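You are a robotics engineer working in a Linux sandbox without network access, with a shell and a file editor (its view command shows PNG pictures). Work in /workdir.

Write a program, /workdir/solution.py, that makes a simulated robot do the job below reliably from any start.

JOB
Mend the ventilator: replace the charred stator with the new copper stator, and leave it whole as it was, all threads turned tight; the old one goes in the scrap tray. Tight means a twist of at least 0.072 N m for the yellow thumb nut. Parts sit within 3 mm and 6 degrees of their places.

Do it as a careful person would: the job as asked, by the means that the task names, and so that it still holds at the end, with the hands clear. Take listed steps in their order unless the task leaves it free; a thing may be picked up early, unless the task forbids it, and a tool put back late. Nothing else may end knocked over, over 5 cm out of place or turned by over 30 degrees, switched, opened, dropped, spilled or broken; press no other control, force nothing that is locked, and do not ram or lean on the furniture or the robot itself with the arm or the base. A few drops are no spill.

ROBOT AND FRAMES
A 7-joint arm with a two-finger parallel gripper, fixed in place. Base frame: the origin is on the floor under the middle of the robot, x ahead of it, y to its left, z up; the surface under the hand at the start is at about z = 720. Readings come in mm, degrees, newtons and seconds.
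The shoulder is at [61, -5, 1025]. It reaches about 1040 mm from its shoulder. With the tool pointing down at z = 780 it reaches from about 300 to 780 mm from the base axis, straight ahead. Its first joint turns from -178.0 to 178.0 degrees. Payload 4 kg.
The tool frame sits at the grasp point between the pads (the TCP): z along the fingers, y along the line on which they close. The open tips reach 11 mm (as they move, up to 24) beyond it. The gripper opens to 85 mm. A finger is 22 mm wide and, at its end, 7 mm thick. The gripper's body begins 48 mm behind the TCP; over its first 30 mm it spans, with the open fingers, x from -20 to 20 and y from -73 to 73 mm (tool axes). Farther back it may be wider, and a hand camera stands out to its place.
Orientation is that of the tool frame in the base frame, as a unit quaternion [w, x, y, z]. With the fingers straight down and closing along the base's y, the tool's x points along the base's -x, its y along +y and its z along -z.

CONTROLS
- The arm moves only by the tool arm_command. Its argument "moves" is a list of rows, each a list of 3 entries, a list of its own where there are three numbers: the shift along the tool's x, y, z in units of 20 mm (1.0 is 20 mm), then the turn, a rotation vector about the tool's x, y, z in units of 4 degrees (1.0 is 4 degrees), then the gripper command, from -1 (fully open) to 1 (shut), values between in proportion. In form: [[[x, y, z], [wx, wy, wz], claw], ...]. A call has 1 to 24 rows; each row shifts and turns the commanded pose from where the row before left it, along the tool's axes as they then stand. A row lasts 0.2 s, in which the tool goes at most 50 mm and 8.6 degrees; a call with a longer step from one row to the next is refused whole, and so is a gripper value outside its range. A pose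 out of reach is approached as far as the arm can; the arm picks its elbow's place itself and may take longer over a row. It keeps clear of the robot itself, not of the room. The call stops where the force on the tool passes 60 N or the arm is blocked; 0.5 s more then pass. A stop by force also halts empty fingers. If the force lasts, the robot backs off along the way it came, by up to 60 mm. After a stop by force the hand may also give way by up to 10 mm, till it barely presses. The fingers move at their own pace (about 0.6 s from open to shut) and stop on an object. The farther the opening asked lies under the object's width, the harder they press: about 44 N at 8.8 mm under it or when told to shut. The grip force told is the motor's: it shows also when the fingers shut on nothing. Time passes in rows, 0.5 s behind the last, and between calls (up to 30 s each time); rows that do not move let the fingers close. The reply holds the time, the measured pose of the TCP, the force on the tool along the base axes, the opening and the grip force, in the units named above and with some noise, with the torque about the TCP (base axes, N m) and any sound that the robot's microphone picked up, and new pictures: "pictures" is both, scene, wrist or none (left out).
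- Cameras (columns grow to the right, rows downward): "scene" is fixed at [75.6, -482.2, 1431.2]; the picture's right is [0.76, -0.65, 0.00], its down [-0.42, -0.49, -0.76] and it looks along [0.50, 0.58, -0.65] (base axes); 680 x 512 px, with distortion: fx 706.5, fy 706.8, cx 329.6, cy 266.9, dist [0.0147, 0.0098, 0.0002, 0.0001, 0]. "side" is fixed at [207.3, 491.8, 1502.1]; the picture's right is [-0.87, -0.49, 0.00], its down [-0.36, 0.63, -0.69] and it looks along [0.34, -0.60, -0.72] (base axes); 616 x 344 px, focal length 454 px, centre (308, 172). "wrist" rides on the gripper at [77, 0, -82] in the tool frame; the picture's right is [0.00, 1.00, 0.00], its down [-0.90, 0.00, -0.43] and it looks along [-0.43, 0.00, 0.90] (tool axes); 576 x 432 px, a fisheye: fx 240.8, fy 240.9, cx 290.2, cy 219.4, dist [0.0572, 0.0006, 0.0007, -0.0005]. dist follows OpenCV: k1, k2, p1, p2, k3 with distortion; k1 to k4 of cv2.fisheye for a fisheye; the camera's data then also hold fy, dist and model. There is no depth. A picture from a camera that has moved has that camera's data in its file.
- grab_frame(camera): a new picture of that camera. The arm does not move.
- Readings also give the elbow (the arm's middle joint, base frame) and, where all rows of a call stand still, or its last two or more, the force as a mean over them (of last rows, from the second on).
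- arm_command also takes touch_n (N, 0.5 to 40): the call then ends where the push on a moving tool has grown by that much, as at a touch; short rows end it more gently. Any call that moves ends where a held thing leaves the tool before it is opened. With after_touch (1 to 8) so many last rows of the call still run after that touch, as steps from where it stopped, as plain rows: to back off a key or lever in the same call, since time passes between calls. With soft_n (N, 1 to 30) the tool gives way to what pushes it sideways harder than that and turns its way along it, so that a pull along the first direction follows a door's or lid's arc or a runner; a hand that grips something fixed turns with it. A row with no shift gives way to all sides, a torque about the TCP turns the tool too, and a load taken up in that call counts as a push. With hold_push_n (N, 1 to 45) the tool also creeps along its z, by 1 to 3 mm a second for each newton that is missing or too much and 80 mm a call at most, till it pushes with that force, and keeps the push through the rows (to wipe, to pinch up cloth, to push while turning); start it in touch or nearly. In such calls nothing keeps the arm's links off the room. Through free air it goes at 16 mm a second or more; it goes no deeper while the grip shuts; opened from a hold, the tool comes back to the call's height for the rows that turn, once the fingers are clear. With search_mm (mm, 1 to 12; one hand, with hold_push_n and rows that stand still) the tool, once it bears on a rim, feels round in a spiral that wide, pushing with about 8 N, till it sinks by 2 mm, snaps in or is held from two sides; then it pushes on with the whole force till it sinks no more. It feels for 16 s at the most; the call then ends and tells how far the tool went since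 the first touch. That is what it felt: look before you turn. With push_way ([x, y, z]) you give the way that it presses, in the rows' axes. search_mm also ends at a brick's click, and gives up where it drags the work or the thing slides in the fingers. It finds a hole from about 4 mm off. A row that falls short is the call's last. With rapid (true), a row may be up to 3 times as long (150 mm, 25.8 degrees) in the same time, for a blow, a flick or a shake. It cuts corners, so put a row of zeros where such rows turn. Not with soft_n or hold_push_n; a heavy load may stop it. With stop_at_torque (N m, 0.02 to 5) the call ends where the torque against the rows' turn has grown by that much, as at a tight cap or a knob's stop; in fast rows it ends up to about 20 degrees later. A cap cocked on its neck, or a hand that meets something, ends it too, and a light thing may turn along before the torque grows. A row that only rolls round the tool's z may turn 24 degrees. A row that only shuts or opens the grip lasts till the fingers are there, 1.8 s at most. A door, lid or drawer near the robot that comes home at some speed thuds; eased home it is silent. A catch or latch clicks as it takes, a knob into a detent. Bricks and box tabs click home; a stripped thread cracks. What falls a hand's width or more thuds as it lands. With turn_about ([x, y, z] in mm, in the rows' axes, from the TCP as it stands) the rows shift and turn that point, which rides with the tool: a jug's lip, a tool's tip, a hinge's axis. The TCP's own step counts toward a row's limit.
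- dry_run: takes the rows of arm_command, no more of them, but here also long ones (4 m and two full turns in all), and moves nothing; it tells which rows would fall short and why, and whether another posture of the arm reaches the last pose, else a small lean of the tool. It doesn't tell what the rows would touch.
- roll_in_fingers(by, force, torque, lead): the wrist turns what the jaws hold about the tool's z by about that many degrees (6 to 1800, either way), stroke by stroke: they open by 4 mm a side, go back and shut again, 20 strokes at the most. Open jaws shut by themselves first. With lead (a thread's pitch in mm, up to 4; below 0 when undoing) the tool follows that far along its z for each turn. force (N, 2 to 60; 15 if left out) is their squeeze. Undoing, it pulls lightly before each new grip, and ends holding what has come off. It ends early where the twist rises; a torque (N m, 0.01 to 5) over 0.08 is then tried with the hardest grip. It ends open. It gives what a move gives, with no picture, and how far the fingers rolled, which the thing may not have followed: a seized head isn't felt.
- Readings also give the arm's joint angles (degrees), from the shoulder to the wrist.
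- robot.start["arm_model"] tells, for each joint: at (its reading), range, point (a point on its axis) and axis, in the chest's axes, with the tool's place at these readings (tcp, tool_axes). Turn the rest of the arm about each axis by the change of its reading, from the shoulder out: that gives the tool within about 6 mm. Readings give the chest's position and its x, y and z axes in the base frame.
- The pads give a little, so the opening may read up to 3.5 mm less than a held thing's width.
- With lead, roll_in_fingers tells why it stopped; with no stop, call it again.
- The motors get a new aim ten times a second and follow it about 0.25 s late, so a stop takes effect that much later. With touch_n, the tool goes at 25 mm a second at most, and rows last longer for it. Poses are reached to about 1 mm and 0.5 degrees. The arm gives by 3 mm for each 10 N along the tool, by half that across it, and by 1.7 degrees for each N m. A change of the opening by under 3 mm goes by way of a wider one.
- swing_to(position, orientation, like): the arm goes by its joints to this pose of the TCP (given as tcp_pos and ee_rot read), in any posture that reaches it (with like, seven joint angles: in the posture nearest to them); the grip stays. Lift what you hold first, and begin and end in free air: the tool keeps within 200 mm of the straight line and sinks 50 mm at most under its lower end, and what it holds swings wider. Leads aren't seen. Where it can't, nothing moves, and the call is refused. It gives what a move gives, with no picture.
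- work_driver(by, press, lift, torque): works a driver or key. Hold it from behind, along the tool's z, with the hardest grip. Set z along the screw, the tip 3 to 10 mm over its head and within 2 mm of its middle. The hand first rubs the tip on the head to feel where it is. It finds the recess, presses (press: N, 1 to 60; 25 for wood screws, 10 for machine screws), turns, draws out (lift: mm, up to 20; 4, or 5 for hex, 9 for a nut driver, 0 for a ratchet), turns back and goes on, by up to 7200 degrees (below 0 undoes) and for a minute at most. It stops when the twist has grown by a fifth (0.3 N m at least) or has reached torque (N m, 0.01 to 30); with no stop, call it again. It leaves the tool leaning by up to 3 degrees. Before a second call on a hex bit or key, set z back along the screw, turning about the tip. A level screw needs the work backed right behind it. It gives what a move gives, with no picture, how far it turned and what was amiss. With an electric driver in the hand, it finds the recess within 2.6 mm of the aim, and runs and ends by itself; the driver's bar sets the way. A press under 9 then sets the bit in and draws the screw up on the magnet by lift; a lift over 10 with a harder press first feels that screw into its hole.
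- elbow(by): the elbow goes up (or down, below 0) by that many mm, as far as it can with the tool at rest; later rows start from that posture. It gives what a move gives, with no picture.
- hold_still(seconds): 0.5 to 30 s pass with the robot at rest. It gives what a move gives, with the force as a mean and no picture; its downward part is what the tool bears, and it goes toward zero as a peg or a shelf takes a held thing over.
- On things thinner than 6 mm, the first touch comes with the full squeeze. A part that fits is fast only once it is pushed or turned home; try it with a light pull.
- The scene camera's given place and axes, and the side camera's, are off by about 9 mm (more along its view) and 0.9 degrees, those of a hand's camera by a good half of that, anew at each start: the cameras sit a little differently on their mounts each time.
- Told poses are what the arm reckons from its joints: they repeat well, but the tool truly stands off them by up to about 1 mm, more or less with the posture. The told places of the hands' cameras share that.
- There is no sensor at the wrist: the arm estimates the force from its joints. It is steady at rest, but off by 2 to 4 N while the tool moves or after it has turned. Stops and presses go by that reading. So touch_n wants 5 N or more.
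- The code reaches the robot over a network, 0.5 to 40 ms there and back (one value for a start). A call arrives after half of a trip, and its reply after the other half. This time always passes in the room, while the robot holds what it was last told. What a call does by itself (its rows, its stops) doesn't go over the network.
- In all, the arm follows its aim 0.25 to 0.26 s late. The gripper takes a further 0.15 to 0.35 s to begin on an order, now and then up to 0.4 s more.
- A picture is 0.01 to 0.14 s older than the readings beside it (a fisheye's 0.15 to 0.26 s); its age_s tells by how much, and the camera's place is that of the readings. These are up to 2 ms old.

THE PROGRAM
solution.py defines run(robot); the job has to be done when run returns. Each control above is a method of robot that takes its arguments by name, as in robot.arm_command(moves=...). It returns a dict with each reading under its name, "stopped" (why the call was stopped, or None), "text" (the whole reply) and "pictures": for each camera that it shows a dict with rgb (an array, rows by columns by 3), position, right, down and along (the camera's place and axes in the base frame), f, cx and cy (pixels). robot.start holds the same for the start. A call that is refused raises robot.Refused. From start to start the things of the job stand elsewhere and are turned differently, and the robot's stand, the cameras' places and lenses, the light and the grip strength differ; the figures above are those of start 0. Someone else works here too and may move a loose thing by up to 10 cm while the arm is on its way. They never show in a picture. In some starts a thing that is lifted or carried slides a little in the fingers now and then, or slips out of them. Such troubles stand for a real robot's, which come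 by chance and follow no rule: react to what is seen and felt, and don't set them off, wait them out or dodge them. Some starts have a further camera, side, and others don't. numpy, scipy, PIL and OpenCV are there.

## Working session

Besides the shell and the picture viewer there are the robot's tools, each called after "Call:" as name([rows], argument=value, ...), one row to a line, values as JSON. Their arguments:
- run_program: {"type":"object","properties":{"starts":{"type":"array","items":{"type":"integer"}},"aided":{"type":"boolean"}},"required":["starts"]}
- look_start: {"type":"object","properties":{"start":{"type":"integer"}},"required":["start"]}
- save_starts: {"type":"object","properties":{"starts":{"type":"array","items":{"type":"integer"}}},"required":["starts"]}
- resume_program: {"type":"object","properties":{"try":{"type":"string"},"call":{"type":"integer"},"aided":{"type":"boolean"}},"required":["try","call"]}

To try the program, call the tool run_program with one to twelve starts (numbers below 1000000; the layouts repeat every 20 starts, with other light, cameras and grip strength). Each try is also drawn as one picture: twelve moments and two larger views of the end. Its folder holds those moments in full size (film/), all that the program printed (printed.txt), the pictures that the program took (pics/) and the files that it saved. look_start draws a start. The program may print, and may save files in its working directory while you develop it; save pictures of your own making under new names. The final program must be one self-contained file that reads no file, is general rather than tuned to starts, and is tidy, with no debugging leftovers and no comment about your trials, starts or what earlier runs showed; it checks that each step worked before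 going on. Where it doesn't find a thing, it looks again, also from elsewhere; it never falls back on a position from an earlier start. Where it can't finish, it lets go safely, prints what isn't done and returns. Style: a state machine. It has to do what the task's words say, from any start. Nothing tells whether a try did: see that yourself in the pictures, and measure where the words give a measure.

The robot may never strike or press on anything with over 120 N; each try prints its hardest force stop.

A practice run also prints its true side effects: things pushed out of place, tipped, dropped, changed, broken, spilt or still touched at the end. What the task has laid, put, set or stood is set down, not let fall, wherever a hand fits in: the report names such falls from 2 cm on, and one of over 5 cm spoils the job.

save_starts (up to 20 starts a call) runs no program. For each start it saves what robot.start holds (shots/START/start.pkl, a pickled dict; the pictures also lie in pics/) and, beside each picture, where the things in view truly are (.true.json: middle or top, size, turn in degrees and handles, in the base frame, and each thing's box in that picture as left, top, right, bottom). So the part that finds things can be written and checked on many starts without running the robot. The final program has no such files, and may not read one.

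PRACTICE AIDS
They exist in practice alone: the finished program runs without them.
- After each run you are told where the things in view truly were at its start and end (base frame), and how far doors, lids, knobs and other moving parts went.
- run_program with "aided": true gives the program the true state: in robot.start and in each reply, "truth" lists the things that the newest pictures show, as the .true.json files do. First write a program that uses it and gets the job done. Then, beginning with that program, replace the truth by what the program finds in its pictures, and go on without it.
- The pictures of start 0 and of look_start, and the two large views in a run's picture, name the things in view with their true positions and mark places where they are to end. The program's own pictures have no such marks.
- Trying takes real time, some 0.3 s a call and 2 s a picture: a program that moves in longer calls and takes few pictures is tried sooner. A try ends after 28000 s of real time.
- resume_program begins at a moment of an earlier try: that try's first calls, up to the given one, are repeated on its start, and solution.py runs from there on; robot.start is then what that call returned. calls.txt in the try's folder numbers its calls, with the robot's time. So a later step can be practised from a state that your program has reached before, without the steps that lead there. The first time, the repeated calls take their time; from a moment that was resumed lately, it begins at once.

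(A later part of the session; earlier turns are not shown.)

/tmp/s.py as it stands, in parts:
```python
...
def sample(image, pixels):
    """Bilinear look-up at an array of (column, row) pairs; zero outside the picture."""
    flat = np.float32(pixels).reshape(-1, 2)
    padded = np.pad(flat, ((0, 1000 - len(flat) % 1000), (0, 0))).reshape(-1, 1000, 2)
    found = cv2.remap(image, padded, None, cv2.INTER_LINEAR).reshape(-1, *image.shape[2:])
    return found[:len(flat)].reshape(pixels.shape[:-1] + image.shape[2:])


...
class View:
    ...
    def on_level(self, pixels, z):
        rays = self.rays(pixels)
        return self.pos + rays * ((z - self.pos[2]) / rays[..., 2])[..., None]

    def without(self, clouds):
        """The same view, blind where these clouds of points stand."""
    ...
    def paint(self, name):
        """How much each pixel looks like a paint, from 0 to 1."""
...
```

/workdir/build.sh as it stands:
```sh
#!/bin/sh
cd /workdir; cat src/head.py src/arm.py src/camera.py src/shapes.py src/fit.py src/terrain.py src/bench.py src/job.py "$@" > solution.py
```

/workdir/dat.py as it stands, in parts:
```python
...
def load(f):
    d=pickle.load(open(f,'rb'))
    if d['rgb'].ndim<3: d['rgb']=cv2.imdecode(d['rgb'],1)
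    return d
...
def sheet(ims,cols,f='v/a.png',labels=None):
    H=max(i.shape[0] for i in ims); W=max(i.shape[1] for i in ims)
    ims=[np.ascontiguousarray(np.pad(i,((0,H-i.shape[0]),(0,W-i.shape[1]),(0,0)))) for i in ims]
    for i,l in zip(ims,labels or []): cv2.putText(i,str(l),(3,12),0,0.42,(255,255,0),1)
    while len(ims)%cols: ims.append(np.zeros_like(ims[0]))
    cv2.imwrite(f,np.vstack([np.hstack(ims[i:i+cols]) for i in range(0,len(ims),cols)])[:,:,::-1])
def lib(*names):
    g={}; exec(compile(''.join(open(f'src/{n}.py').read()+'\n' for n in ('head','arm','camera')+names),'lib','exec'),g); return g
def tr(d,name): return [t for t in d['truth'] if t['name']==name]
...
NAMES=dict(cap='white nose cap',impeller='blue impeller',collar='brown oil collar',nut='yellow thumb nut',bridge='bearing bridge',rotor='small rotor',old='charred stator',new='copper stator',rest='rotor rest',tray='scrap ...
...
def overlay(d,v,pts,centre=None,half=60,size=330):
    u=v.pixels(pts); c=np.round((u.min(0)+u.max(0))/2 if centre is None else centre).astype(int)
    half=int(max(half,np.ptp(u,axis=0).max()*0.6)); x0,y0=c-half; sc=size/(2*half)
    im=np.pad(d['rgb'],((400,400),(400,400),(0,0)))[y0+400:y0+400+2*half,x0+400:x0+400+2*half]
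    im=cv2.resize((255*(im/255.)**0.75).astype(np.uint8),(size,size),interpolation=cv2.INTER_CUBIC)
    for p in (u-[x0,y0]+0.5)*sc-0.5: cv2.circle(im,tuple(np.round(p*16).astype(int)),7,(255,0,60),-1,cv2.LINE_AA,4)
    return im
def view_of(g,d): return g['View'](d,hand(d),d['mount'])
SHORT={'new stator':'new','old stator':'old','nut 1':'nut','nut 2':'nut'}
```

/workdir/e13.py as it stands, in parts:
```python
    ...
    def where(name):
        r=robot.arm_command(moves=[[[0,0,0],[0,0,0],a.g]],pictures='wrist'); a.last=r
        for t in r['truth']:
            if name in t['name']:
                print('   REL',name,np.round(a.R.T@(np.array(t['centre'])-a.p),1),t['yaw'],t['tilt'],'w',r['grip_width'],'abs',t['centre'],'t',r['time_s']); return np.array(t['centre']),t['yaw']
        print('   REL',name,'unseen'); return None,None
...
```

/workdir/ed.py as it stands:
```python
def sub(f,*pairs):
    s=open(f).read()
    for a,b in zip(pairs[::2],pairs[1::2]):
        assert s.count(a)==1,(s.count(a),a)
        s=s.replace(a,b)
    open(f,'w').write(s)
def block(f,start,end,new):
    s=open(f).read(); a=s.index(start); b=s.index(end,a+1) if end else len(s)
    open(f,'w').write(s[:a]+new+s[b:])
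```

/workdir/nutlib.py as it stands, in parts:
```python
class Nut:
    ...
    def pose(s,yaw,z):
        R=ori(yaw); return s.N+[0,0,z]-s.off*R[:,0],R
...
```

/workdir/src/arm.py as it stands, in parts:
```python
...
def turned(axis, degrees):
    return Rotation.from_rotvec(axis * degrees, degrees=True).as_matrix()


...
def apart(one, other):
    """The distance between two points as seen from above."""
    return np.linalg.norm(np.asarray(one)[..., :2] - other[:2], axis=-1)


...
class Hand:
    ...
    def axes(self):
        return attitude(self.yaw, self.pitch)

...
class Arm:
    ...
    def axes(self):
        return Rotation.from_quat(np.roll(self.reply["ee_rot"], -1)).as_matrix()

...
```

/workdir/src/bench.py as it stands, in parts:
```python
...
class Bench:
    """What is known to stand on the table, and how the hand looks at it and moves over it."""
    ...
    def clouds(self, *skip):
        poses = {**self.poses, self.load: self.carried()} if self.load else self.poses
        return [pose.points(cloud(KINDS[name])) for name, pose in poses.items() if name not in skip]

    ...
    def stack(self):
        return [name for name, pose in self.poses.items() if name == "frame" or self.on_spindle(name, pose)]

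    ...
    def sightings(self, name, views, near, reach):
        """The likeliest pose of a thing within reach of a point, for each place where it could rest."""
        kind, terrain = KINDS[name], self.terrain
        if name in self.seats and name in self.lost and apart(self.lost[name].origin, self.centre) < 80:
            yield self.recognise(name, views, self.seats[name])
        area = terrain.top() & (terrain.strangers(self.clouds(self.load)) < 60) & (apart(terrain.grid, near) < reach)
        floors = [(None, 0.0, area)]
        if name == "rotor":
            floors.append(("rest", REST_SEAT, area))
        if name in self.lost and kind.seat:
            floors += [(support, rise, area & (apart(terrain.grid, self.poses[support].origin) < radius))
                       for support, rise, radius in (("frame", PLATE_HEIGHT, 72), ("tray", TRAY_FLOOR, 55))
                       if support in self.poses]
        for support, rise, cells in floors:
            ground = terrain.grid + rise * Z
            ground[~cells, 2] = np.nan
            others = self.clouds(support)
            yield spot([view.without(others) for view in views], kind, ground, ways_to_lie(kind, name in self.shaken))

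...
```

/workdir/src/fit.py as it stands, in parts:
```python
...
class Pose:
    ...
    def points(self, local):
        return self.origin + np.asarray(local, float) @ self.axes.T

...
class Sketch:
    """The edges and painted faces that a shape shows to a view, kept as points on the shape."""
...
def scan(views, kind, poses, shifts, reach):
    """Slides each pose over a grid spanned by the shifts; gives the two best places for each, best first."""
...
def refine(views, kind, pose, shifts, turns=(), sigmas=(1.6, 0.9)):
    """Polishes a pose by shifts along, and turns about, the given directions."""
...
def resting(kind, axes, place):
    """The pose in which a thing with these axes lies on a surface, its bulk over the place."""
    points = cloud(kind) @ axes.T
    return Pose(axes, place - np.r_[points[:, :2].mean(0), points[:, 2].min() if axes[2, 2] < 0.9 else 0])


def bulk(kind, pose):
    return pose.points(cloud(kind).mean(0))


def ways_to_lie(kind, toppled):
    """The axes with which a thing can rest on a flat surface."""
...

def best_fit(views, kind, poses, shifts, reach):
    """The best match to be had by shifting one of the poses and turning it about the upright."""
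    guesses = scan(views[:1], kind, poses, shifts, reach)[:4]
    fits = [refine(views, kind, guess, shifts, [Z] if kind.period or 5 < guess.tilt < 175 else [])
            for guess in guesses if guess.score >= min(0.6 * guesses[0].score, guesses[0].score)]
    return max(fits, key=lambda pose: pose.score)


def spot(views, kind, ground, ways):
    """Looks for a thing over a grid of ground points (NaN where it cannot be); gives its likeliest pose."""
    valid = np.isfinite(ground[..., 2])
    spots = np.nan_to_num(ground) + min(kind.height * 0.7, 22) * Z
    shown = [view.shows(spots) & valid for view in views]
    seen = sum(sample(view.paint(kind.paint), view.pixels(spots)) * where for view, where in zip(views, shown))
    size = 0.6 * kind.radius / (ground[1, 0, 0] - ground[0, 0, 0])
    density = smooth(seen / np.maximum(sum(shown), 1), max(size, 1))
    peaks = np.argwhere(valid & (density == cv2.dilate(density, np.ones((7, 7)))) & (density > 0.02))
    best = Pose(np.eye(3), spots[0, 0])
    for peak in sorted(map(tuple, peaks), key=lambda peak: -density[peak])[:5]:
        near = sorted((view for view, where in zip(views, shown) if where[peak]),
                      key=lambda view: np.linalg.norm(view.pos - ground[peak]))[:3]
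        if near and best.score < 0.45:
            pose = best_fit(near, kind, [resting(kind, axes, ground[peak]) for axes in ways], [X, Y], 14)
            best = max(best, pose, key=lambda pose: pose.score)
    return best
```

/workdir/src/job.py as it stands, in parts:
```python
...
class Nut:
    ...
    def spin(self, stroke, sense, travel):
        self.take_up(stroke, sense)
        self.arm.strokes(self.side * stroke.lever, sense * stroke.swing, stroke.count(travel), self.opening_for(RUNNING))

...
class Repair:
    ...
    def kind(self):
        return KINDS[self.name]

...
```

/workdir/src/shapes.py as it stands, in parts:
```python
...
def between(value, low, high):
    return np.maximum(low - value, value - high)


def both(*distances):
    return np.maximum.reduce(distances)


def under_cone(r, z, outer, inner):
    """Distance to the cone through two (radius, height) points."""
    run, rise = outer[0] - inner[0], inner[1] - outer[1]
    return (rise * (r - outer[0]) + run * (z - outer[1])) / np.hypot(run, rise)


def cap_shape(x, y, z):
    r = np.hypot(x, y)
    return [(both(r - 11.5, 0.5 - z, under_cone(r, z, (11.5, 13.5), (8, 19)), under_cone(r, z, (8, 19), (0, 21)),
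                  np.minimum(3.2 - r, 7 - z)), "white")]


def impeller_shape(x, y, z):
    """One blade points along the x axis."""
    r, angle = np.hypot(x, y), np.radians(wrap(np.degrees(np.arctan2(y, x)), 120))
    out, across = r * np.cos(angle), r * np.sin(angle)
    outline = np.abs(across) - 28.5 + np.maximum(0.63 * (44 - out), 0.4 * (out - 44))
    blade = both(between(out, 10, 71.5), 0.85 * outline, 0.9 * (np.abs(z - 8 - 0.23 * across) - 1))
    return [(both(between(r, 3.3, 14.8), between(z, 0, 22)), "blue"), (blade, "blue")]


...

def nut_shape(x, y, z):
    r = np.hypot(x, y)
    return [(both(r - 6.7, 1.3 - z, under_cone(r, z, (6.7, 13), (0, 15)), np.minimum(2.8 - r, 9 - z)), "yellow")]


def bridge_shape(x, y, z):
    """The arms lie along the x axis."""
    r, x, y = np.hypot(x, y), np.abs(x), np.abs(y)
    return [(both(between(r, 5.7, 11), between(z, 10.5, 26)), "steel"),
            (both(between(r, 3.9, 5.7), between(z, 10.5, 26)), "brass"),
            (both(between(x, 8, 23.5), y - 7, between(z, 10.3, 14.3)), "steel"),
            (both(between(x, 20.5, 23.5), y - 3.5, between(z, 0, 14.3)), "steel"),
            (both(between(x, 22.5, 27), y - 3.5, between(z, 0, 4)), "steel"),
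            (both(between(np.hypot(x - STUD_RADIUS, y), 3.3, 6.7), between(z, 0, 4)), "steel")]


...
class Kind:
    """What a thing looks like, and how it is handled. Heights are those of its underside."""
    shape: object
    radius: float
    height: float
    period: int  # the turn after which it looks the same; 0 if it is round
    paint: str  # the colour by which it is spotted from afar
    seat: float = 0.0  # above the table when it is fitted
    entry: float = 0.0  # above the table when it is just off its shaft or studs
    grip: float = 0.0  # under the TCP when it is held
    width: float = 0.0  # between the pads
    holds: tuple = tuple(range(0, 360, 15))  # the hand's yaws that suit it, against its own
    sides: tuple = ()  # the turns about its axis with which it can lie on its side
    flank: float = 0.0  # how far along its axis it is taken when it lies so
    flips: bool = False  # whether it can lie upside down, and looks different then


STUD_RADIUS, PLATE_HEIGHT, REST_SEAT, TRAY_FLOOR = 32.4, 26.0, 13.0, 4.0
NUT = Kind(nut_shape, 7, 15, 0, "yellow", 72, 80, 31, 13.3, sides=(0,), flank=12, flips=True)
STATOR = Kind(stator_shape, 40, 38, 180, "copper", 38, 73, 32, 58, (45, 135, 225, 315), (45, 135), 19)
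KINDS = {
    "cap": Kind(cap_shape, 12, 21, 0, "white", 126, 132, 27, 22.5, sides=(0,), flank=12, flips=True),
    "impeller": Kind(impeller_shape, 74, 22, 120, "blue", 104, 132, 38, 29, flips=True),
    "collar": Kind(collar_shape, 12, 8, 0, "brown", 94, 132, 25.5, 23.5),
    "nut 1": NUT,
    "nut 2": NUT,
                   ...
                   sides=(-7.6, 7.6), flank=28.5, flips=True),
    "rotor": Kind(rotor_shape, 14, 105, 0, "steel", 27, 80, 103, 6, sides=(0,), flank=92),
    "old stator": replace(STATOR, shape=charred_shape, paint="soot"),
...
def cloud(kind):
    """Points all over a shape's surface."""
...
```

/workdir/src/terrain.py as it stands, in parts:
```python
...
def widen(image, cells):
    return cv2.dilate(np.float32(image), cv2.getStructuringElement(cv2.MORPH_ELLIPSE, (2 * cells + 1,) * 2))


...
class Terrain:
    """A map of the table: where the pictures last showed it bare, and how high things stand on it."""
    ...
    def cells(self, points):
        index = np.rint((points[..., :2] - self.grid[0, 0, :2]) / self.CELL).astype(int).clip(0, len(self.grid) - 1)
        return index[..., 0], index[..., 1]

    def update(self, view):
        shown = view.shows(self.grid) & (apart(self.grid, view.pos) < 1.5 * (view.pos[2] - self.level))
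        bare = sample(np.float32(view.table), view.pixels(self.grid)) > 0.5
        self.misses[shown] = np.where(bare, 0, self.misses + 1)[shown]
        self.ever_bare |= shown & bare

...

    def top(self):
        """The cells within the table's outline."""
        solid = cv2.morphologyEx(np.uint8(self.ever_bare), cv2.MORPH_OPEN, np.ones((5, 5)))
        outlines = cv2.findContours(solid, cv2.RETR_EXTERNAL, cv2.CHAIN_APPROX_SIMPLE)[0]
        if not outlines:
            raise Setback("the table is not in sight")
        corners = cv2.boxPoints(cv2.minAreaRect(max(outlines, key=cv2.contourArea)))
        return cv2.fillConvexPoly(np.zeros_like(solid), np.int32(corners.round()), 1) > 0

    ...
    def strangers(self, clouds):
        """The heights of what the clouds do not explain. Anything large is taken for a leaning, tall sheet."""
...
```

View /workdir/v/a.png

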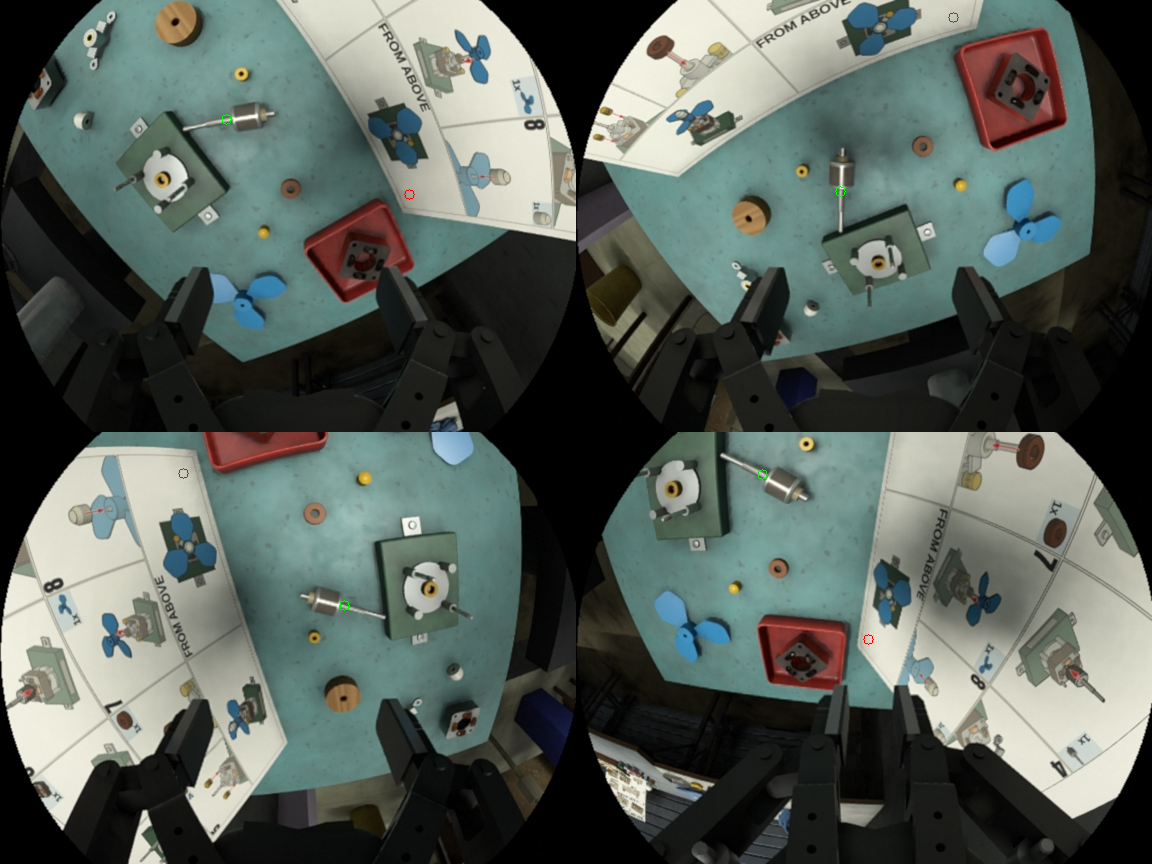

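```bash
cd /workdir && cp -r src src_026 && python3 - <<'E'
from ed import *
sub('src/shapes.py','''    r = np.hypot(x, y)
    return [(both(r - 11.5, 0.5 - z, under_cone(r, z, (11.5, 13.5), (8, 19)), under_cone(r, z, (8, 19), (0, 21)),
                  np.minimum(3.2 - r, 7 - z)), "white")]
''','''    r = np.hypot(x, y)
    return [(both(between(r, 2.7 * (z < 3), 11.5), 0.5 - z, under_cone(r, z, (11.5, 13.5), (8, 19)),
                  under_cone(r, z, (8, 19), (0, 21))), "white"), (both(r - 2.7, between(z, 0.5, 3)), "shadow")]
'''.replace('between(r, 2.7 * (z < 3), 11.5), 0.5 - z,','r - 11.5, 0.5 - z, -hole,').replace('(both(r - 2.7, between(z, 0.5, 3)), "shadow")','(both(hole, 0.5 - z), "shadow")').replace('    return [','    hole = both(r - 2.6, z - 3)\n    return ['),
'''    return [(both(r - 6.7, 1.3 - z, under_cone(r, z, (6.7, 13), (0, 15)), np.minimum(2.8 - r, 9 - z)), "yellow")]
''','''    hole = both(r - 2.6, z - 4)
    return [(both(r - 6.7, 1.3 - z, -hole, under_cone(r, z, (6.7, 13), (0, 15))), "yellow"),
            (both(hole, 1.3 - z), "shadow")]
''')
sub('src/fit.py','scan(views[:1], kind, poses, shifts, reach)[:4]','scan(views, kind, poses, shifts, reach)[:4]')
sub('src/terrain.py','''    def top(self):''','''    def confined(self, view, area):
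        """The view, blind where it does not look towards an area of the table."""
        view = copy.copy(view)
        pixels = np.stack(np.meshgrid(*map(np.arange, view.blind.shape[::-1])), -1)
        view.blind = np.where(area[self.cells(view.on_level(pixels, self.level))], view.blind, np.uint8(255))
        return view

    def top(self):''')
sub('src/bench.py','''        area = terrain.top() & (terrain.strangers(self.clouds(self.load)) < 60) & (apart(terrain.grid, near) < reach)
''','''        area = terrain.top() & (widen(terrain.strangers(self.clouds(self.load)) > 45, 4) == 0)
        views = [terrain.confined(view, area) for view in views]
        area &= apart(terrain.grid, near) < reach
''')
E
cat > x_off.py <<'E'
from dat import *
import time
g=lib('shapes','fit','terrain','bench'); globals().update({k:v for k,v in g.items() if k not in('load','find','hand')})
np.set_printoptions(suppress=True,precision=1)
def pic(run,n): return load(glob.glob(f'runs/{run}/{n:03d}_*')[0])
def bench_at(run,t):
    f=max((f for f in glob.glob(f'runs/{run}/snap*.pk') if float(f.split('snap')[1][:-3])<=t))
    d=pickle.load(open(f,'rb')); b=Bench.__new__(Bench); b.load=b.held=None; b.mount=d['mount']
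    b.poses,b.seats,b.lost=({n:Pose(*p) for n,p in d[k].items()} for k in('poses','seats','lost')); b.shaken=set(b.lost)
    b.terrain=Terrain(d['grid']); b.terrain.misses=d['misses'].astype(int); b.terrain.ever_bare=d['bare']; return b
def truth(d,name):
    return [(t['centre'],t['yaw'],t['tilt']) for t in tr(d,NAMES[SHORT.get(name,name)])]
def desc(name,p): return f"{p.score:.2f} c={p.points(KINDS[name].height/2*Z)} yaw {p.yaw:.0f} tilt {p.tilt:.0f}"
E
cat > x2.py <<'E'
from x_off import *
for run,t,nums,name in (('028_start7',1110,(55,56,57),'rotor'),('028_start7',575,(1,2,3,4,5,6),'nut 1'),('028_start7',705,(13,14,15),'cap'),('028_start7',950,(43,44,45),'bridge'),('027_start7',590,(3,4,5),'bridge'),('027_start7',730,(13,14,15),'cap')):
    b=bench_at(run,t); ds=[pic(run,n) for n in nums]; vs=[view_of(g,d) for d in ds]
    for v in vs: b.terrain.update(v.without(b.clouds()))
    t0=time.time(); print(name,truth(ds[-1],name))
    for p in b.sightings(name,vs,b.centre,np.inf): print('   ',desc(name,p),f'{time.time()-t0:.1f}')
for run,nums,name in (('028_start7',(7,8,9),'nut 1'),('028_start7',(10,11),'nut 1'),('028_start7',(18,19),'cap'),('028_start7',(16,17),'cap'),('027_start7',(7,8),'bridge')):
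    ds=[pic(run,n) for n in nums]; vs=[view_of(g,d) for d in ds]; k=KINDS[name]
    c=min(truth(ds[0],name),key=lambda t:np.linalg.norm(np.array(t[0])-ds[0]['tcp'])); print(name,c); place=np.array(c[0][:2]+[719.7])
    res=[]
    for w in ways_to_lie(k,True):
        p=scan(vs,k,[resting(k,w,place)],[X,Y],6)[0]; q=refine(vs,k,p,[X,Y],[Z]); res.append((q,p.score))
    res.sort(key=lambda r:-r[0].score); shown=[]
    for q,s in res:
        if all(q.axes[:,2]@o.axes[:,2]<0.9 for o in shown) and len(shown)<4: shown.append(q); print('   ',desc(name,q),f'scan {s:.2f}')
E
python3 x2.py
```

```text
rotor [([549.0, 21.0, 735.0], -117.0, 90)]
    0.35 c=[735.2 294.7 733.6] yaw -46 tilt 90 5.2
    0.30 c=[549.5  19.8 746.6] yaw -117 tilt 90 9.2
    0.20 c=[475.5  10.3 798.2] yaw 0 tilt 0 15.0
    0.00 c=[ -50.4 -485.2   74.5] yaw 0 tilt 0 15.2
nut 1 [([499.0, -115.0, 727.0], -130.0, 0), ([561.0, 79.0, 726.0], -33.0, 90)]
    0.63 c=[559.2  79.3 727.2] yaw 0 tilt 0 1.9
    0.38 c=[449.2  16.6 752.4] yaw -164 tilt 90 8.5
    0.00 c=[ -50.4 -485.2   18. ] yaw 0 tilt 0 8.7
cap [([458.0, 109.0, 731.0], -106.0, 90)]
    0.69 c=[457.6 107.9 731.2] yaw -108 tilt 90 2.0
    0.40 c=[427.3  20.4 757.2] yaw -87 tilt 90 6.0
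    0.00 c=[ -50.4 -485.2   25.2] yaw 0 tilt 0 6.1
bridge [([414.0, 191.0, 731.0], -56.0, 90)]
    0.43 c=[413.2 192.1 731.7] yaw 124 tilt 90 6.2
    0.22 c=[439.5  23.7 757.7] yaw -121 tilt 90 10.0
    0.00 c=[ -50.4 -485.2   31.2] yaw 0 tilt 0 10.1
bridge [([384.0, 288.0, 733.0], -3.0, 180)]
    0.61 c=[383.9 288.3 732.7] yaw 132 tilt 180 5.2
    0.26 c=[432.1  20.6 757.7] yaw -91 tilt 90 9.0
    0.00 c=[ -50.4 -485.2   31.2] yaw 0 tilt 0 9.1
cap [([554.0, 299.0, 731.0], 28.0, 90)]
    0.66 c=[554.1 298.6 731.2] yaw -150 tilt 90 1.8
    0.37 c=[450.3  11.4 757.2] yaw 10 tilt 90 5.8
    0.00 c=[ -50.4 -485.2   25.2] yaw 0 tilt 0 5.9
nut 1 ([561.0, 79.0, 726.0], -33.0, 90)
    0.57 c=[559.8  78.1 726.4] yaw -33 tilt 90 scan 0.51
    0.53 c=[560.   78.5 726.4] yaw 147 tilt 90 scan 0.46
    0.52 c=[560.2  78.1 727.2] yaw -4 tilt 0 scan 0.52
    0.44 c=[561.9  80.1 726.4] yaw 52 tilt 90 scan 0.48
nut 1 ([398.0, 126.0, 727.0], 8.0, 180)
    0.61 c=[397.4 126.4 727.2] yaw 0 tilt 0 scan 0.58
    0.53 c=[397.4 126.4 727.2] yaw 0 tilt 180 scan 0.54
    0.45 c=[397.5 126.3 726.4] yaw 52 tilt 90 scan 0.45
    0.45 c=[397.3 126.5 726.4] yaw 157 tilt 90 scan 0.49
cap ([390.0, 157.0, 731.0], -145.0, 90)
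    0.58 c=[389.7 157.6 731.2] yaw -145 tilt 90 scan 0.46
    0.46 c=[392.3 157.  731.2] yaw 129 tilt 90 scan 0.47
    0.44 c=[392.6 154.3 731.2] yaw 50 tilt 90 scan 0.45
    0.43 c=[390.  154.8 731.2] yaw -51 tilt 90 scan 0.44
cap ([458.0, 109.0, 731.0], -106.0, 90)
    0.55 c=[458.7 109.1 731.2] yaw -106 tilt 90 scan 0.36
    0.41 c=[461.5 108.4 731.2] yaw 89 tilt 90 scan 0.43
    0.41 c=[458.9 108.9 730.2] yaw -1 tilt 0 scan 0.43
    0.38 c=[459.9 110.9 731.2] yaw 170 tilt 90 scan 0.43
bridge ([499.0, 301.0, 731.0], -155.0, 90)
    0.33 c=[498.6 301.7 731.9] yaw 25 tilt 90 scan 0.13
    0.11 c=[499.2 298.6 732.7] yaw 35 tilt 180 scan 0.10
    0.10 c=[497.  302.7 732.7] yaw 14 tilt 0 scan 0.12
    0.10 c=[502.  292.7 731.9] yaw -165 tilt 90 scan 0.06
```

```bash
cd /workdir && cat > x3.py <<'E'
from x_off import *
import sys
def mk(rh,paint,depth,low=1.3):
    def f(x,y,z):
        r=np.hypot(x,y); hole=both(r-rh,z-depth)
        l=[(both(r-6.7,low-z,-hole,under_cone(r,z,(6.7,13),(0,15))),'yellow')]
        return l+([(both(hole,low-z),paint)] if paint else [])
    return replace(KINDS['nut 1'],shape=f)
g['PAINTS']['hole']=(0.35,-0.4,0.6,-3.0,-0.6)
V={'open':mk(2.8,None,9),'open2.4':mk(2.4,None,9,0.5),'hole':mk(2.6,'hole',4),'hole2':mk(2.2,'hole',4,0.5),'hole3':mk(2.6,'hole',4,0.)}
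for run,nums,name in (('028_start7',(7,8,9),'nut 1'),('028_start7',(7,8),'nut 1'),('028_start7',(10,11),'nut 1'),('028_start7',(0,),'nut 1'),('028_start7',(4,5,6),'nut 1')):
    ds=[pic(run,n) for n in nums]; vs=[view_of(g,d) for d in ds]
    c=min(truth(ds[0],name),key=lambda t:np.linalg.norm(np.array(t[0])-ds[0]['tcp'])) if nums[0]!=4 else ([561,79,726],-33,90); print(nums,c); place=np.array(c[0][:2]+[719.7])
    for vn,k in V.items():
        ways=[np.eye(3),turned(X,180),spin(-33)@turned(X,90),spin(147)@turned(X,90)]
        print('   ',vn,[f"{refine(vs,k,scan(vs,k,[resting(k,w,place)],[X,Y],6)[0],[X,Y],[Z]).score:.2f}" for w in ways])
d=pic('028_start7',10); v=view_of(g,d); u=np.int32(v.pixels(np.array([[397.4,126.4,734.5]]))[0]); print(np.round(v.soft[u[1],u[0]-8:u[0]+9].T.astype(float),2).tolist())
b=bench_at('028_start7',1110); ims=[]
for n in (55,56,57):
    d=pic('028_start7',n); v=view_of(g,d); k=KINDS['rotor']
    for p in (Pose(spin(-117)@turned(X,90),np.array([549,21,734.])-spin(-117)@turned(X,90)@[0,0,52.5]),):
        p=refine([v],k,p,[X,Y],[Z]); print(desc('rotor',p)); ims.append(overlay(d,v,p.points(Sketch(v,k,p).edge_points),size=400))
ims.append(overlay(d,v,np.array([[735,295,734.]]),size=400))
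sheet(ims,4)
E
python3 x3.py
```

```text
(7, 8, 9) ([561.0, 79.0, 726.0], -33.0, 90)
    open ['0.52', '0.42', '0.57', '0.52']
    open2.4 ['0.51', '0.42', '0.56', '0.52']
    hole ['0.52', '0.40', '0.57', '0.53']
    hole2 ['0.51', '0.41', '0.56', '0.55']
    hole3 ['0.50', '0.38', '0.55', '0.54']
(7, 8) ([561.0, 79.0, 726.0], -33.0, 90)
    open ['0.52', '0.40', '0.58', '0.53']
    open2.4 ['0.51', '0.41', '0.58', '0.54']
    hole ['0.52', '0.42', '0.58', '0.54']
    hole2 ['0.51', '0.43', '0.58', '0.54']
    hole3 ['0.50', '0.41', '0.56', '0.54']
(10, 11) ([398.0, 126.0, 727.0], 8.0, 180)
    open ['0.61', '0.65', '0.40', '0.43']
    open2.4 ['0.61', '0.68', '0.39', '0.45']
    hole ['0.61', '0.61', '0.39', '0.43']
    hole2 ['0.61', '0.63', '0.41', '0.43']
    hole3 ['0.59', '0.62', '0.41', '0.44']
(0,) ([400.0, 154.0, 727.0], -40.0, 0)
    open ['0.63', '0.53', '0.45', '0.45']
    open2.4 ['0.60', '0.53', '0.47', '0.44']
    hole ['0.63', '0.51', '0.46', '0.44']
    hole2 ['0.60', '0.50', '0.48', '0.44']
    hole3 ['0.59', '0.48', '0.47', '0.43']
(4, 5, 6) ([561, 79, 726], -33, 90)
    open ['0.71', '0.60', '0.63', '0.61']
    open2.4 ['0.70', '0.60', '0.62', '0.60']
    hole ['0.71', '0.53', '0.62', '0.60']
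    hole2 ['0.70', '0.55', '0.61', '0.59']
    hole3 ['0.70', '0.52', '0.61', '0.59']
[[-0.47, -0.49, -0.52, -0.68, -1.03, -1.51, -1.91, -2.1, -2.13, -2.05, -1.76, -1.28, -0.82, -0.56, -0.48, -0.47, -0.45], [0.47, 0.47, 0.47, 0.47, 0.5, 0.56, 0.61, 0.61, 0.59, 0.61, 0.59, 0.53, 0.48, 0.47, 0.47, 0.46, 0.44], [-1.03, -1.03, -0.98, -0.95, -0.92, -0.74, -0.42, -0.21, -0.17, -0.27, -0.56, -0.88, -0.96, -0.96, -0.99, -0.98, -0.89]]
0.41 c=[548.4  21.1 734. ] yaw -118 tilt 90
0.45 c=[547.6  21.9 734. ] yaw -117 tilt 90
0.42 c=[548.6  21.7 734. ] yaw -117 tilt 90
```

View /workdir/v/a.png

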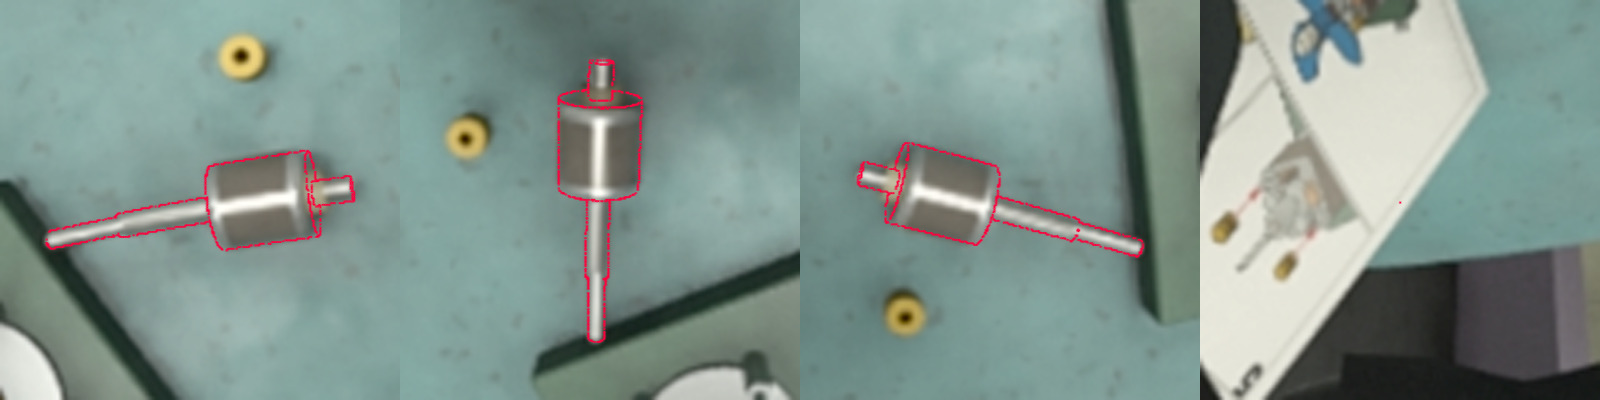

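```bash
cd /workdir && cp src_026/shapes.py /tmp/old_shapes.py && python3 - <<'E'
from ed import *
old=open('/tmp/old_shapes.py').read()
def fn(name,nxt): return old[old.index('def '+name):old.index('def '+nxt)]
block('src/shapes.py','def cap_shape','def impeller_shape',fn('cap_shape','impeller_shape'))
block('src/shapes.py','def nut_shape','def bridge_shape',fn('nut_shape','bridge_shape'))
sub('src/shapes.py','''    flips: bool = False  # whether it can lie upside down, and looks different then
''','''    girth: float = 0.0  # between the pads then, if that is not its width
    flips: bool = False  # whether it can lie upside down, and looks different then
    socket: bool = False  # whether a hole tells its underside from its top
''','sides=(0,), flank=12, flips=True)\nSTATOR','sides=(0,), flank=12, flips=True, socket=True)\nSTATOR',
'sides=(0,), flank=12, flips=True),\n    "imp','sides=(0,), flank=12, flips=True, socket=True),\n    "imp',
'sides=(0,), flank=92)','sides=(0,), flank=28, girth=28)')
block('src/fit.py','def best_fit','def spot','''def best_fit(views, kind, poses, shifts, reach):
    """The best match to be had by shifting one of the poses and turning it about the upright."""
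    guesses = scan(views[:1], kind, poses, shifts, reach)[:4]
    fits = [refine(views, kind, guess, shifts, yawing(kind, guess))
            for guess in guesses if guess.score >= min(0.6 * guesses[0].score, guesses[0].score)]
    return max(fits, key=lambda pose: pose.score)


def yawing(kind, pose):
    return [Z] if kind.period or 5 < pose.tilt < 175 else []


def spill(view, kind, pose):
    """How much of a thing's colour lies just outside the outline of a pose."""
    pixels, outside = view.pixels(pose.points(cloud(kind))), np.ones(view.blind.shape, np.uint8)
    columns, rows = np.int32(pixels.round().clip(0, np.array(outside.shape[::-1]) - 1)).T
    outside[rows, columns] = 0
    gap, scale = cv2.distanceTransform(outside, cv2.DIST_L2, 5), view.focal[0] / np.linalg.norm(pose.origin - view.pos)
    inner = 1 + max(kind.radius / 15, 0.7) * scale
    halo = (gap > inner) & (gap < inner + 1 + kind.radius / 6 * scale)
    return view.paint(kind.paint)[halo].sum() / max(halo.sum(), 1)


def socket_shows(views, pose):
    """From -1 to 1: whether the views that face a pose's underside show a dark hole in it."""
    ring, votes = np.array([spin(angle)[:, 0] for angle in range(0, 360, 45)]), []
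    for view in views:
        sight = view.pos - pose.origin
        if sight @ pose.axes[:, 2] < -0.35 * np.linalg.norm(sight):
            rim, middle = (sample(view.soft, view.pixels(pose.points(radius * ring + Z)))[:, 0] for radius in (4.5, 1))
            votes.append(np.clip((np.median(rim) - middle.min()) / 0.3 - 1, -0.6, 1))
    return np.clip(sum(votes), -1, 1)


def judged(views, kind, pose):
    """The pose with a stricter score, for a thing that lies by itself."""
    bonus = 0.12 * socket_shows(views, pose) if kind.socket else 0
    return replace(pose, score=pose.score + bonus - 0.6 * np.mean([spill(view, kind, pose) for view in views]))


def loose_fit(views, kind, ways, place, reach, tries):
    """The best match for a thing that lies by itself near a place, in one of some ways."""
    def polished(guess):
        return judged(views, kind, refine(views, kind, guess, [X, Y], yawing(kind, guess)))

    guesses = []
    for guess in scan(views, kind, [resting(kind, axes, place) for axes in ways], [X, Y], reach):
        if len(guesses) < tries and not any(guess.axes is other.axes for other in guesses):
            guesses.append(guess)
    fits = [polished(guess) for guess in guesses]
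    if kind.socket and len(ways) > 1:
        best = max(fits, key=lambda pose: pose.score)
        place = np.r_[bulk(kind, best)[:2], place[2]]
        fits += [polished(resting(kind, axes, place)) for axes in (best.axes @ turned(Y, 180), *ways[:2])]
    return max(fits, key=lambda pose: pose.score)


''')
sub('src/fit.py','pose = best_fit(near, kind, [resting(kind, axes, ground[peak]) for axes in ways], [X, Y], 14)\n            best = max(best, pose, key=lambda pose: pose.score)','best = max(best, loose_fit(near, kind, ways, ground[peak], 14, 3), key=lambda pose: pose.score)')
E
cat > x2.py <<'E'
from x_off import *
for run,t,nums,name in (('028_start7',1110,(55,56,57),'rotor'),('028_start7',575,(1,2,3,4,5,6),'nut 1'),('028_start7',705,(13,14,15),'cap'),('028_start7',950,(43,44,45),'bridge'),('027_start7',590,(3,4,5),'bridge'),('027_start7',730,(13,14,15),'cap'),('027_start7',880,(24,25,26),'collar'),('027_start7',985,(33,34,35),'impeller'),('028_start7',1045,(49,50,51),'new stator')):
    b=bench_at(run,t); ds=[pic(run,n) for n in nums]; vs=[view_of(g,d) for d in ds]
    for v in vs: b.terrain.update(v.without(b.clouds()))
    t0=time.time(); print(name,truth(ds[-1],name))
    for p in b.sightings(name,vs,b.centre,np.inf): print('   ',desc(name,p),f'{time.time()-t0:.1f}',[round(float(spill(v,KINDS[name],p)),2) for v in vs[-3:]])
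for run,nums,name in (('028_start7',(7,8,9),'nut 1'),('028_start7',(7,8),'nut 1'),('028_start7',(0,),'nut 1'),('028_start7',(10,11),'nut 1'),('028_start7',(18,19),'cap'),('028_start7',(16,17),'cap'),('028_start7',(12,),'cap'),('027_start7',(7,8),'bridge')):
    ds=[pic(run,n) for n in nums]; vs=[view_of(g,d) for d in ds]; k=KINDS[name]
    c=min(truth(ds[0],name),key=lambda t:np.linalg.norm(np.array(t[0])-ds[0]['tcp'])); print(name,c); place=np.array(c[0][:2]+[719.7])
    res=[]
    for w in ways_to_lie(k,True)[:26]:
        p=scan(vs,k,[resting(k,w,place)],[X,Y],6)[0]; q=judged(vs,k,refine(vs,k,p,[X,Y],[Z])); res.append((q,p.score))
    res.sort(key=lambda r:-r[0].score); shown=[]
    for q,s in res:
        if all(q.axes[:,2]@o.axes[:,2]<0.9 for o in shown) and len(shown)<3: shown.append(q); print('   ',desc(name,q),f'scan {s:.2f}')
    t0=time.time(); print('  >>',desc(name,loose_fit(vs,k,ways_to_lie(k,True),place,10,10)),f'{time.time()-t0:.1f}')
E
python3 x2.py
```

```text
rotor [([549.0, 21.0, 735.0], -117.0, 90)]
    0.27 c=[547.6  21.2 733.6] yaw -115 tilt 90 4.3 [0.13, 0.1, 0.06]
    0.24 c=[549.5  19.4 746.6] yaw -116 tilt 90 7.8 [0.11, 0.09, 0.05]
    0.03 c=[490.8 -25.3 759.6] yaw 145 tilt 90 12.5 [0.16, 0.12, 0.12]
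    0.00 c=[ -50.4 -485.2   74.5] yaw 0 tilt 0 12.6 [0.03, 0.02, 0.03]
nut 1 [([499.0, -115.0, 727.0], -130.0, 0), ([561.0, 79.0, 726.0], -33.0, 90)]
    0.62 c=[559.2  79.3 727.2] yaw 0 tilt 0 1.7 [0.02, 0.02, 0.02]
    0.46 c=[448.4  17.8 753.2] yaw 0 tilt 180 3.1 [0.04, 0.02, 0.09]
    0.00 c=[ -50.4 -485.2   18. ] yaw 0 tilt 0 3.3 [0.01, 0.01, 0.01]
cap [([458.0, 109.0, 731.0], -106.0, 90)]
    0.55 c=[457.8 107.5 731.2] yaw -105 tilt 90 2.0 [0.18, 0.2, 0.19]
    0.11 c=[427.9  20.1 757.2] yaw -74 tilt 90 5.3 [0.5, 0.47, 0.02]
    0.00 c=[ -50.4 -485.2   25.2] yaw 0 tilt 0 5.4 [0.08, 0.02, 0.06]
bridge [([414.0, 191.0, 731.0], -56.0, 90)]
    0.35 c=[413.3 192.1 731.7] yaw 124 tilt 90 4.7 [0.15, 0.12, 0.14]
    0.06 c=[467.7  20.8 757.8] yaw 110 tilt 90 7.1 [0.23, 0.25, 0.08]
    0.00 c=[ -50.4 -485.2   31.2] yaw 0 tilt 0 7.2 [0.24, 0.02, 0.01]
bridge [([384.0, 288.0, 733.0], -3.0, 180)]
    0.58 c=[383.9 288.3 732.7] yaw 132 tilt 180 3.6 [0.05, 0.07, 0.04]
    0.13 c=[432.1  20.6 757.7] yaw -91 tilt 90 5.7 [0.22, 0.2, 0.02]
    0.00 c=[ -50.4 -485.2   31.2] yaw 0 tilt 0 5.8 [0.02, 0.04, 0.03]
cap [([554.0, 299.0, 731.0], 28.0, 90)]
    0.63 c=[554.3 298.6 731.2] yaw -151 tilt 90 1.4 [0.04, 0.03, 0.03]
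    0.12 c=[484.9 -44.  757.2] yaw -73 tilt 90 5.4 [0.07, 0.03, 0.03]
    0.00 c=[ -50.4 -485.2   25.2] yaw 0 tilt 0 5.5 [0.02, 0.02, 0.02]
collar [([397.0, 218.0, 724.0], 156.0, 180)]
    0.64 c=[396.2 218.7 723.7] yaw 0 tilt 0 0.6 [0.01, 0.01, 0.01]
    0.19 c=[450.1  13.3 749.7] yaw 0 tilt 0 0.9 [0.06, 0.05, 0.01]
    0.00 c=[ -50.4 -485.2    9.6] yaw 0 tilt 0 1.1 [0.01, 0.0, 0.0]
impeller [([347.0, -175.0, 731.0], -167.0, 0)]
    0.55 c=[ 357.3 -171.9  730.7] yaw 73 tilt 0 1.9 [0.09, 0.09, 0.09]
    0.03 c=[487.   12.4 757.7] yaw 10 tilt 180 3.4 [0.06, 0.08, 0.07]
    0.00 c=[ -50.4 -485.2   26.4] yaw 0 tilt 0 3.5 [0.12, 0.09, 0.09]
new stator [([364.0, 242.0, 739.0], 52.0, 0)]
    0.57 c=[363.2 242.3 738.7] yaw 97 tilt 0 3.6 [0.01, 0.01, 0.02]
    0.16 c=[444.1  48.2 774.7] yaw 4 tilt 90 6.3 [0.01, 0.01, 0.01]
    0.00 c=[ -50.4 -485.2   41. ] yaw 0 tilt 0 6.4 [0.1, 0.01, 0.03]
nut 1 ([561.0, 79.0, 726.0], -33.0, 90)
    0.63 c=[560.1  78.6 726.4] yaw 146 tilt 90 scan 0.46
    0.55 c=[559.8  78.  726.4] yaw -33 tilt 90 scan 0.51
    0.50 c=[560.2  78.1 727.2] yaw -4 tilt 0 scan 0.52
  >> 0.63 c=[560.1  78.6 726.4] yaw 146 tilt 90 3.1
nut 1 ([561.0, 79.0, 726.0], -33.0, 90)
    0.56 c=[559.8  78.  726.4] yaw -34 tilt 90 scan 0.51
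    0.53 c=[560.   78.6 726.4] yaw 146 tilt 90 scan 0.50
    0.51 c=[560.6  77.9 727.2] yaw -4 tilt 0 scan 0.54
  >> 0.56 c=[559.8  78.  726.4] yaw -34 tilt 90 1.9
nut 1 ([400.0, 154.0, 727.0], -40.0, 0)
    0.62 c=[400.4 154.3 727.2] yaw 1 tilt 0 scan 0.60
    0.47 c=[398.  154.4 726.4] yaw 177 tilt 90 scan 0.57
    0.46 c=[398.2 155.4 726.4] yaw -28 tilt 90 scan 0.54
  >> 0.61 c=[400.4 154.3 727.2] yaw 0 tilt 0 0.9
nut 1 ([398.0, 126.0, 727.0], 8.0, 180)
    0.76 c=[397.4 126.3 727.2] yaw 1 tilt 180 scan 0.64
    0.59 c=[397.4 126.4 727.2] yaw 0 tilt 0 scan 0.58
    0.40 c=[397.3 126.5 726.4] yaw 156 tilt 90 scan 0.50
  >> 0.76 c=[397.4 126.2 727.2] yaw 0 tilt 180 1.7
cap ([390.0, 157.0, 731.0], -145.0, 90)
    0.64 c=[389.7 157.5 731.2] yaw -144 tilt 90 scan 0.51
    0.42 c=[392.3 156.9 731.2] yaw 129 tilt 90 scan 0.47
    0.40 c=[390.  154.8 731.2] yaw -52 tilt 90 scan 0.45
  >> 0.64 c=[389.7 157.5 731.2] yaw -144 tilt 90 3.1
cap ([458.0, 109.0, 731.0], -106.0, 90)
    0.52 c=[458.7 109.2 731.2] yaw -104 tilt 90 scan 0.48
    0.26 c=[459.  109.1 730.2] yaw 1 tilt 0 scan 0.43
    0.26 c=[460.4 111.1 731.2] yaw 166 tilt 90 scan 0.38
  >> 0.52 c=[458.7 109.2 731.2] yaw -104 tilt 90 2.6
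cap ([469.0, 165.0, 730.0], -68.0, 0)
    0.47 c=[469.  165.5 730.2] yaw 8 tilt 0 scan 0.47
    0.35 c=[472.8 162.2 731.2] yaw 51 tilt 90 scan 0.36
    0.34 c=[471.1 165.7 731.2] yaw 141 tilt 90 scan 0.39
  >> 0.46 c=[468.9 165.6 730.2] yaw 0 tilt 0 1.5
bridge ([499.0, 301.0, 731.0], -155.0, 90)
    0.31 c=[498.5 301.7 731.9] yaw 25 tilt 90 scan 0.10
    0.06 c=[499.2 298.6 732.7] yaw 35 tilt 180 scan 0.10
    0.04 c=[497.  302.7 732.7] yaw 14 tilt 0 scan 0.12
  >> 0.31 c=[498.6 301.7 731.9] yaw 25 tilt 90 3.2
```

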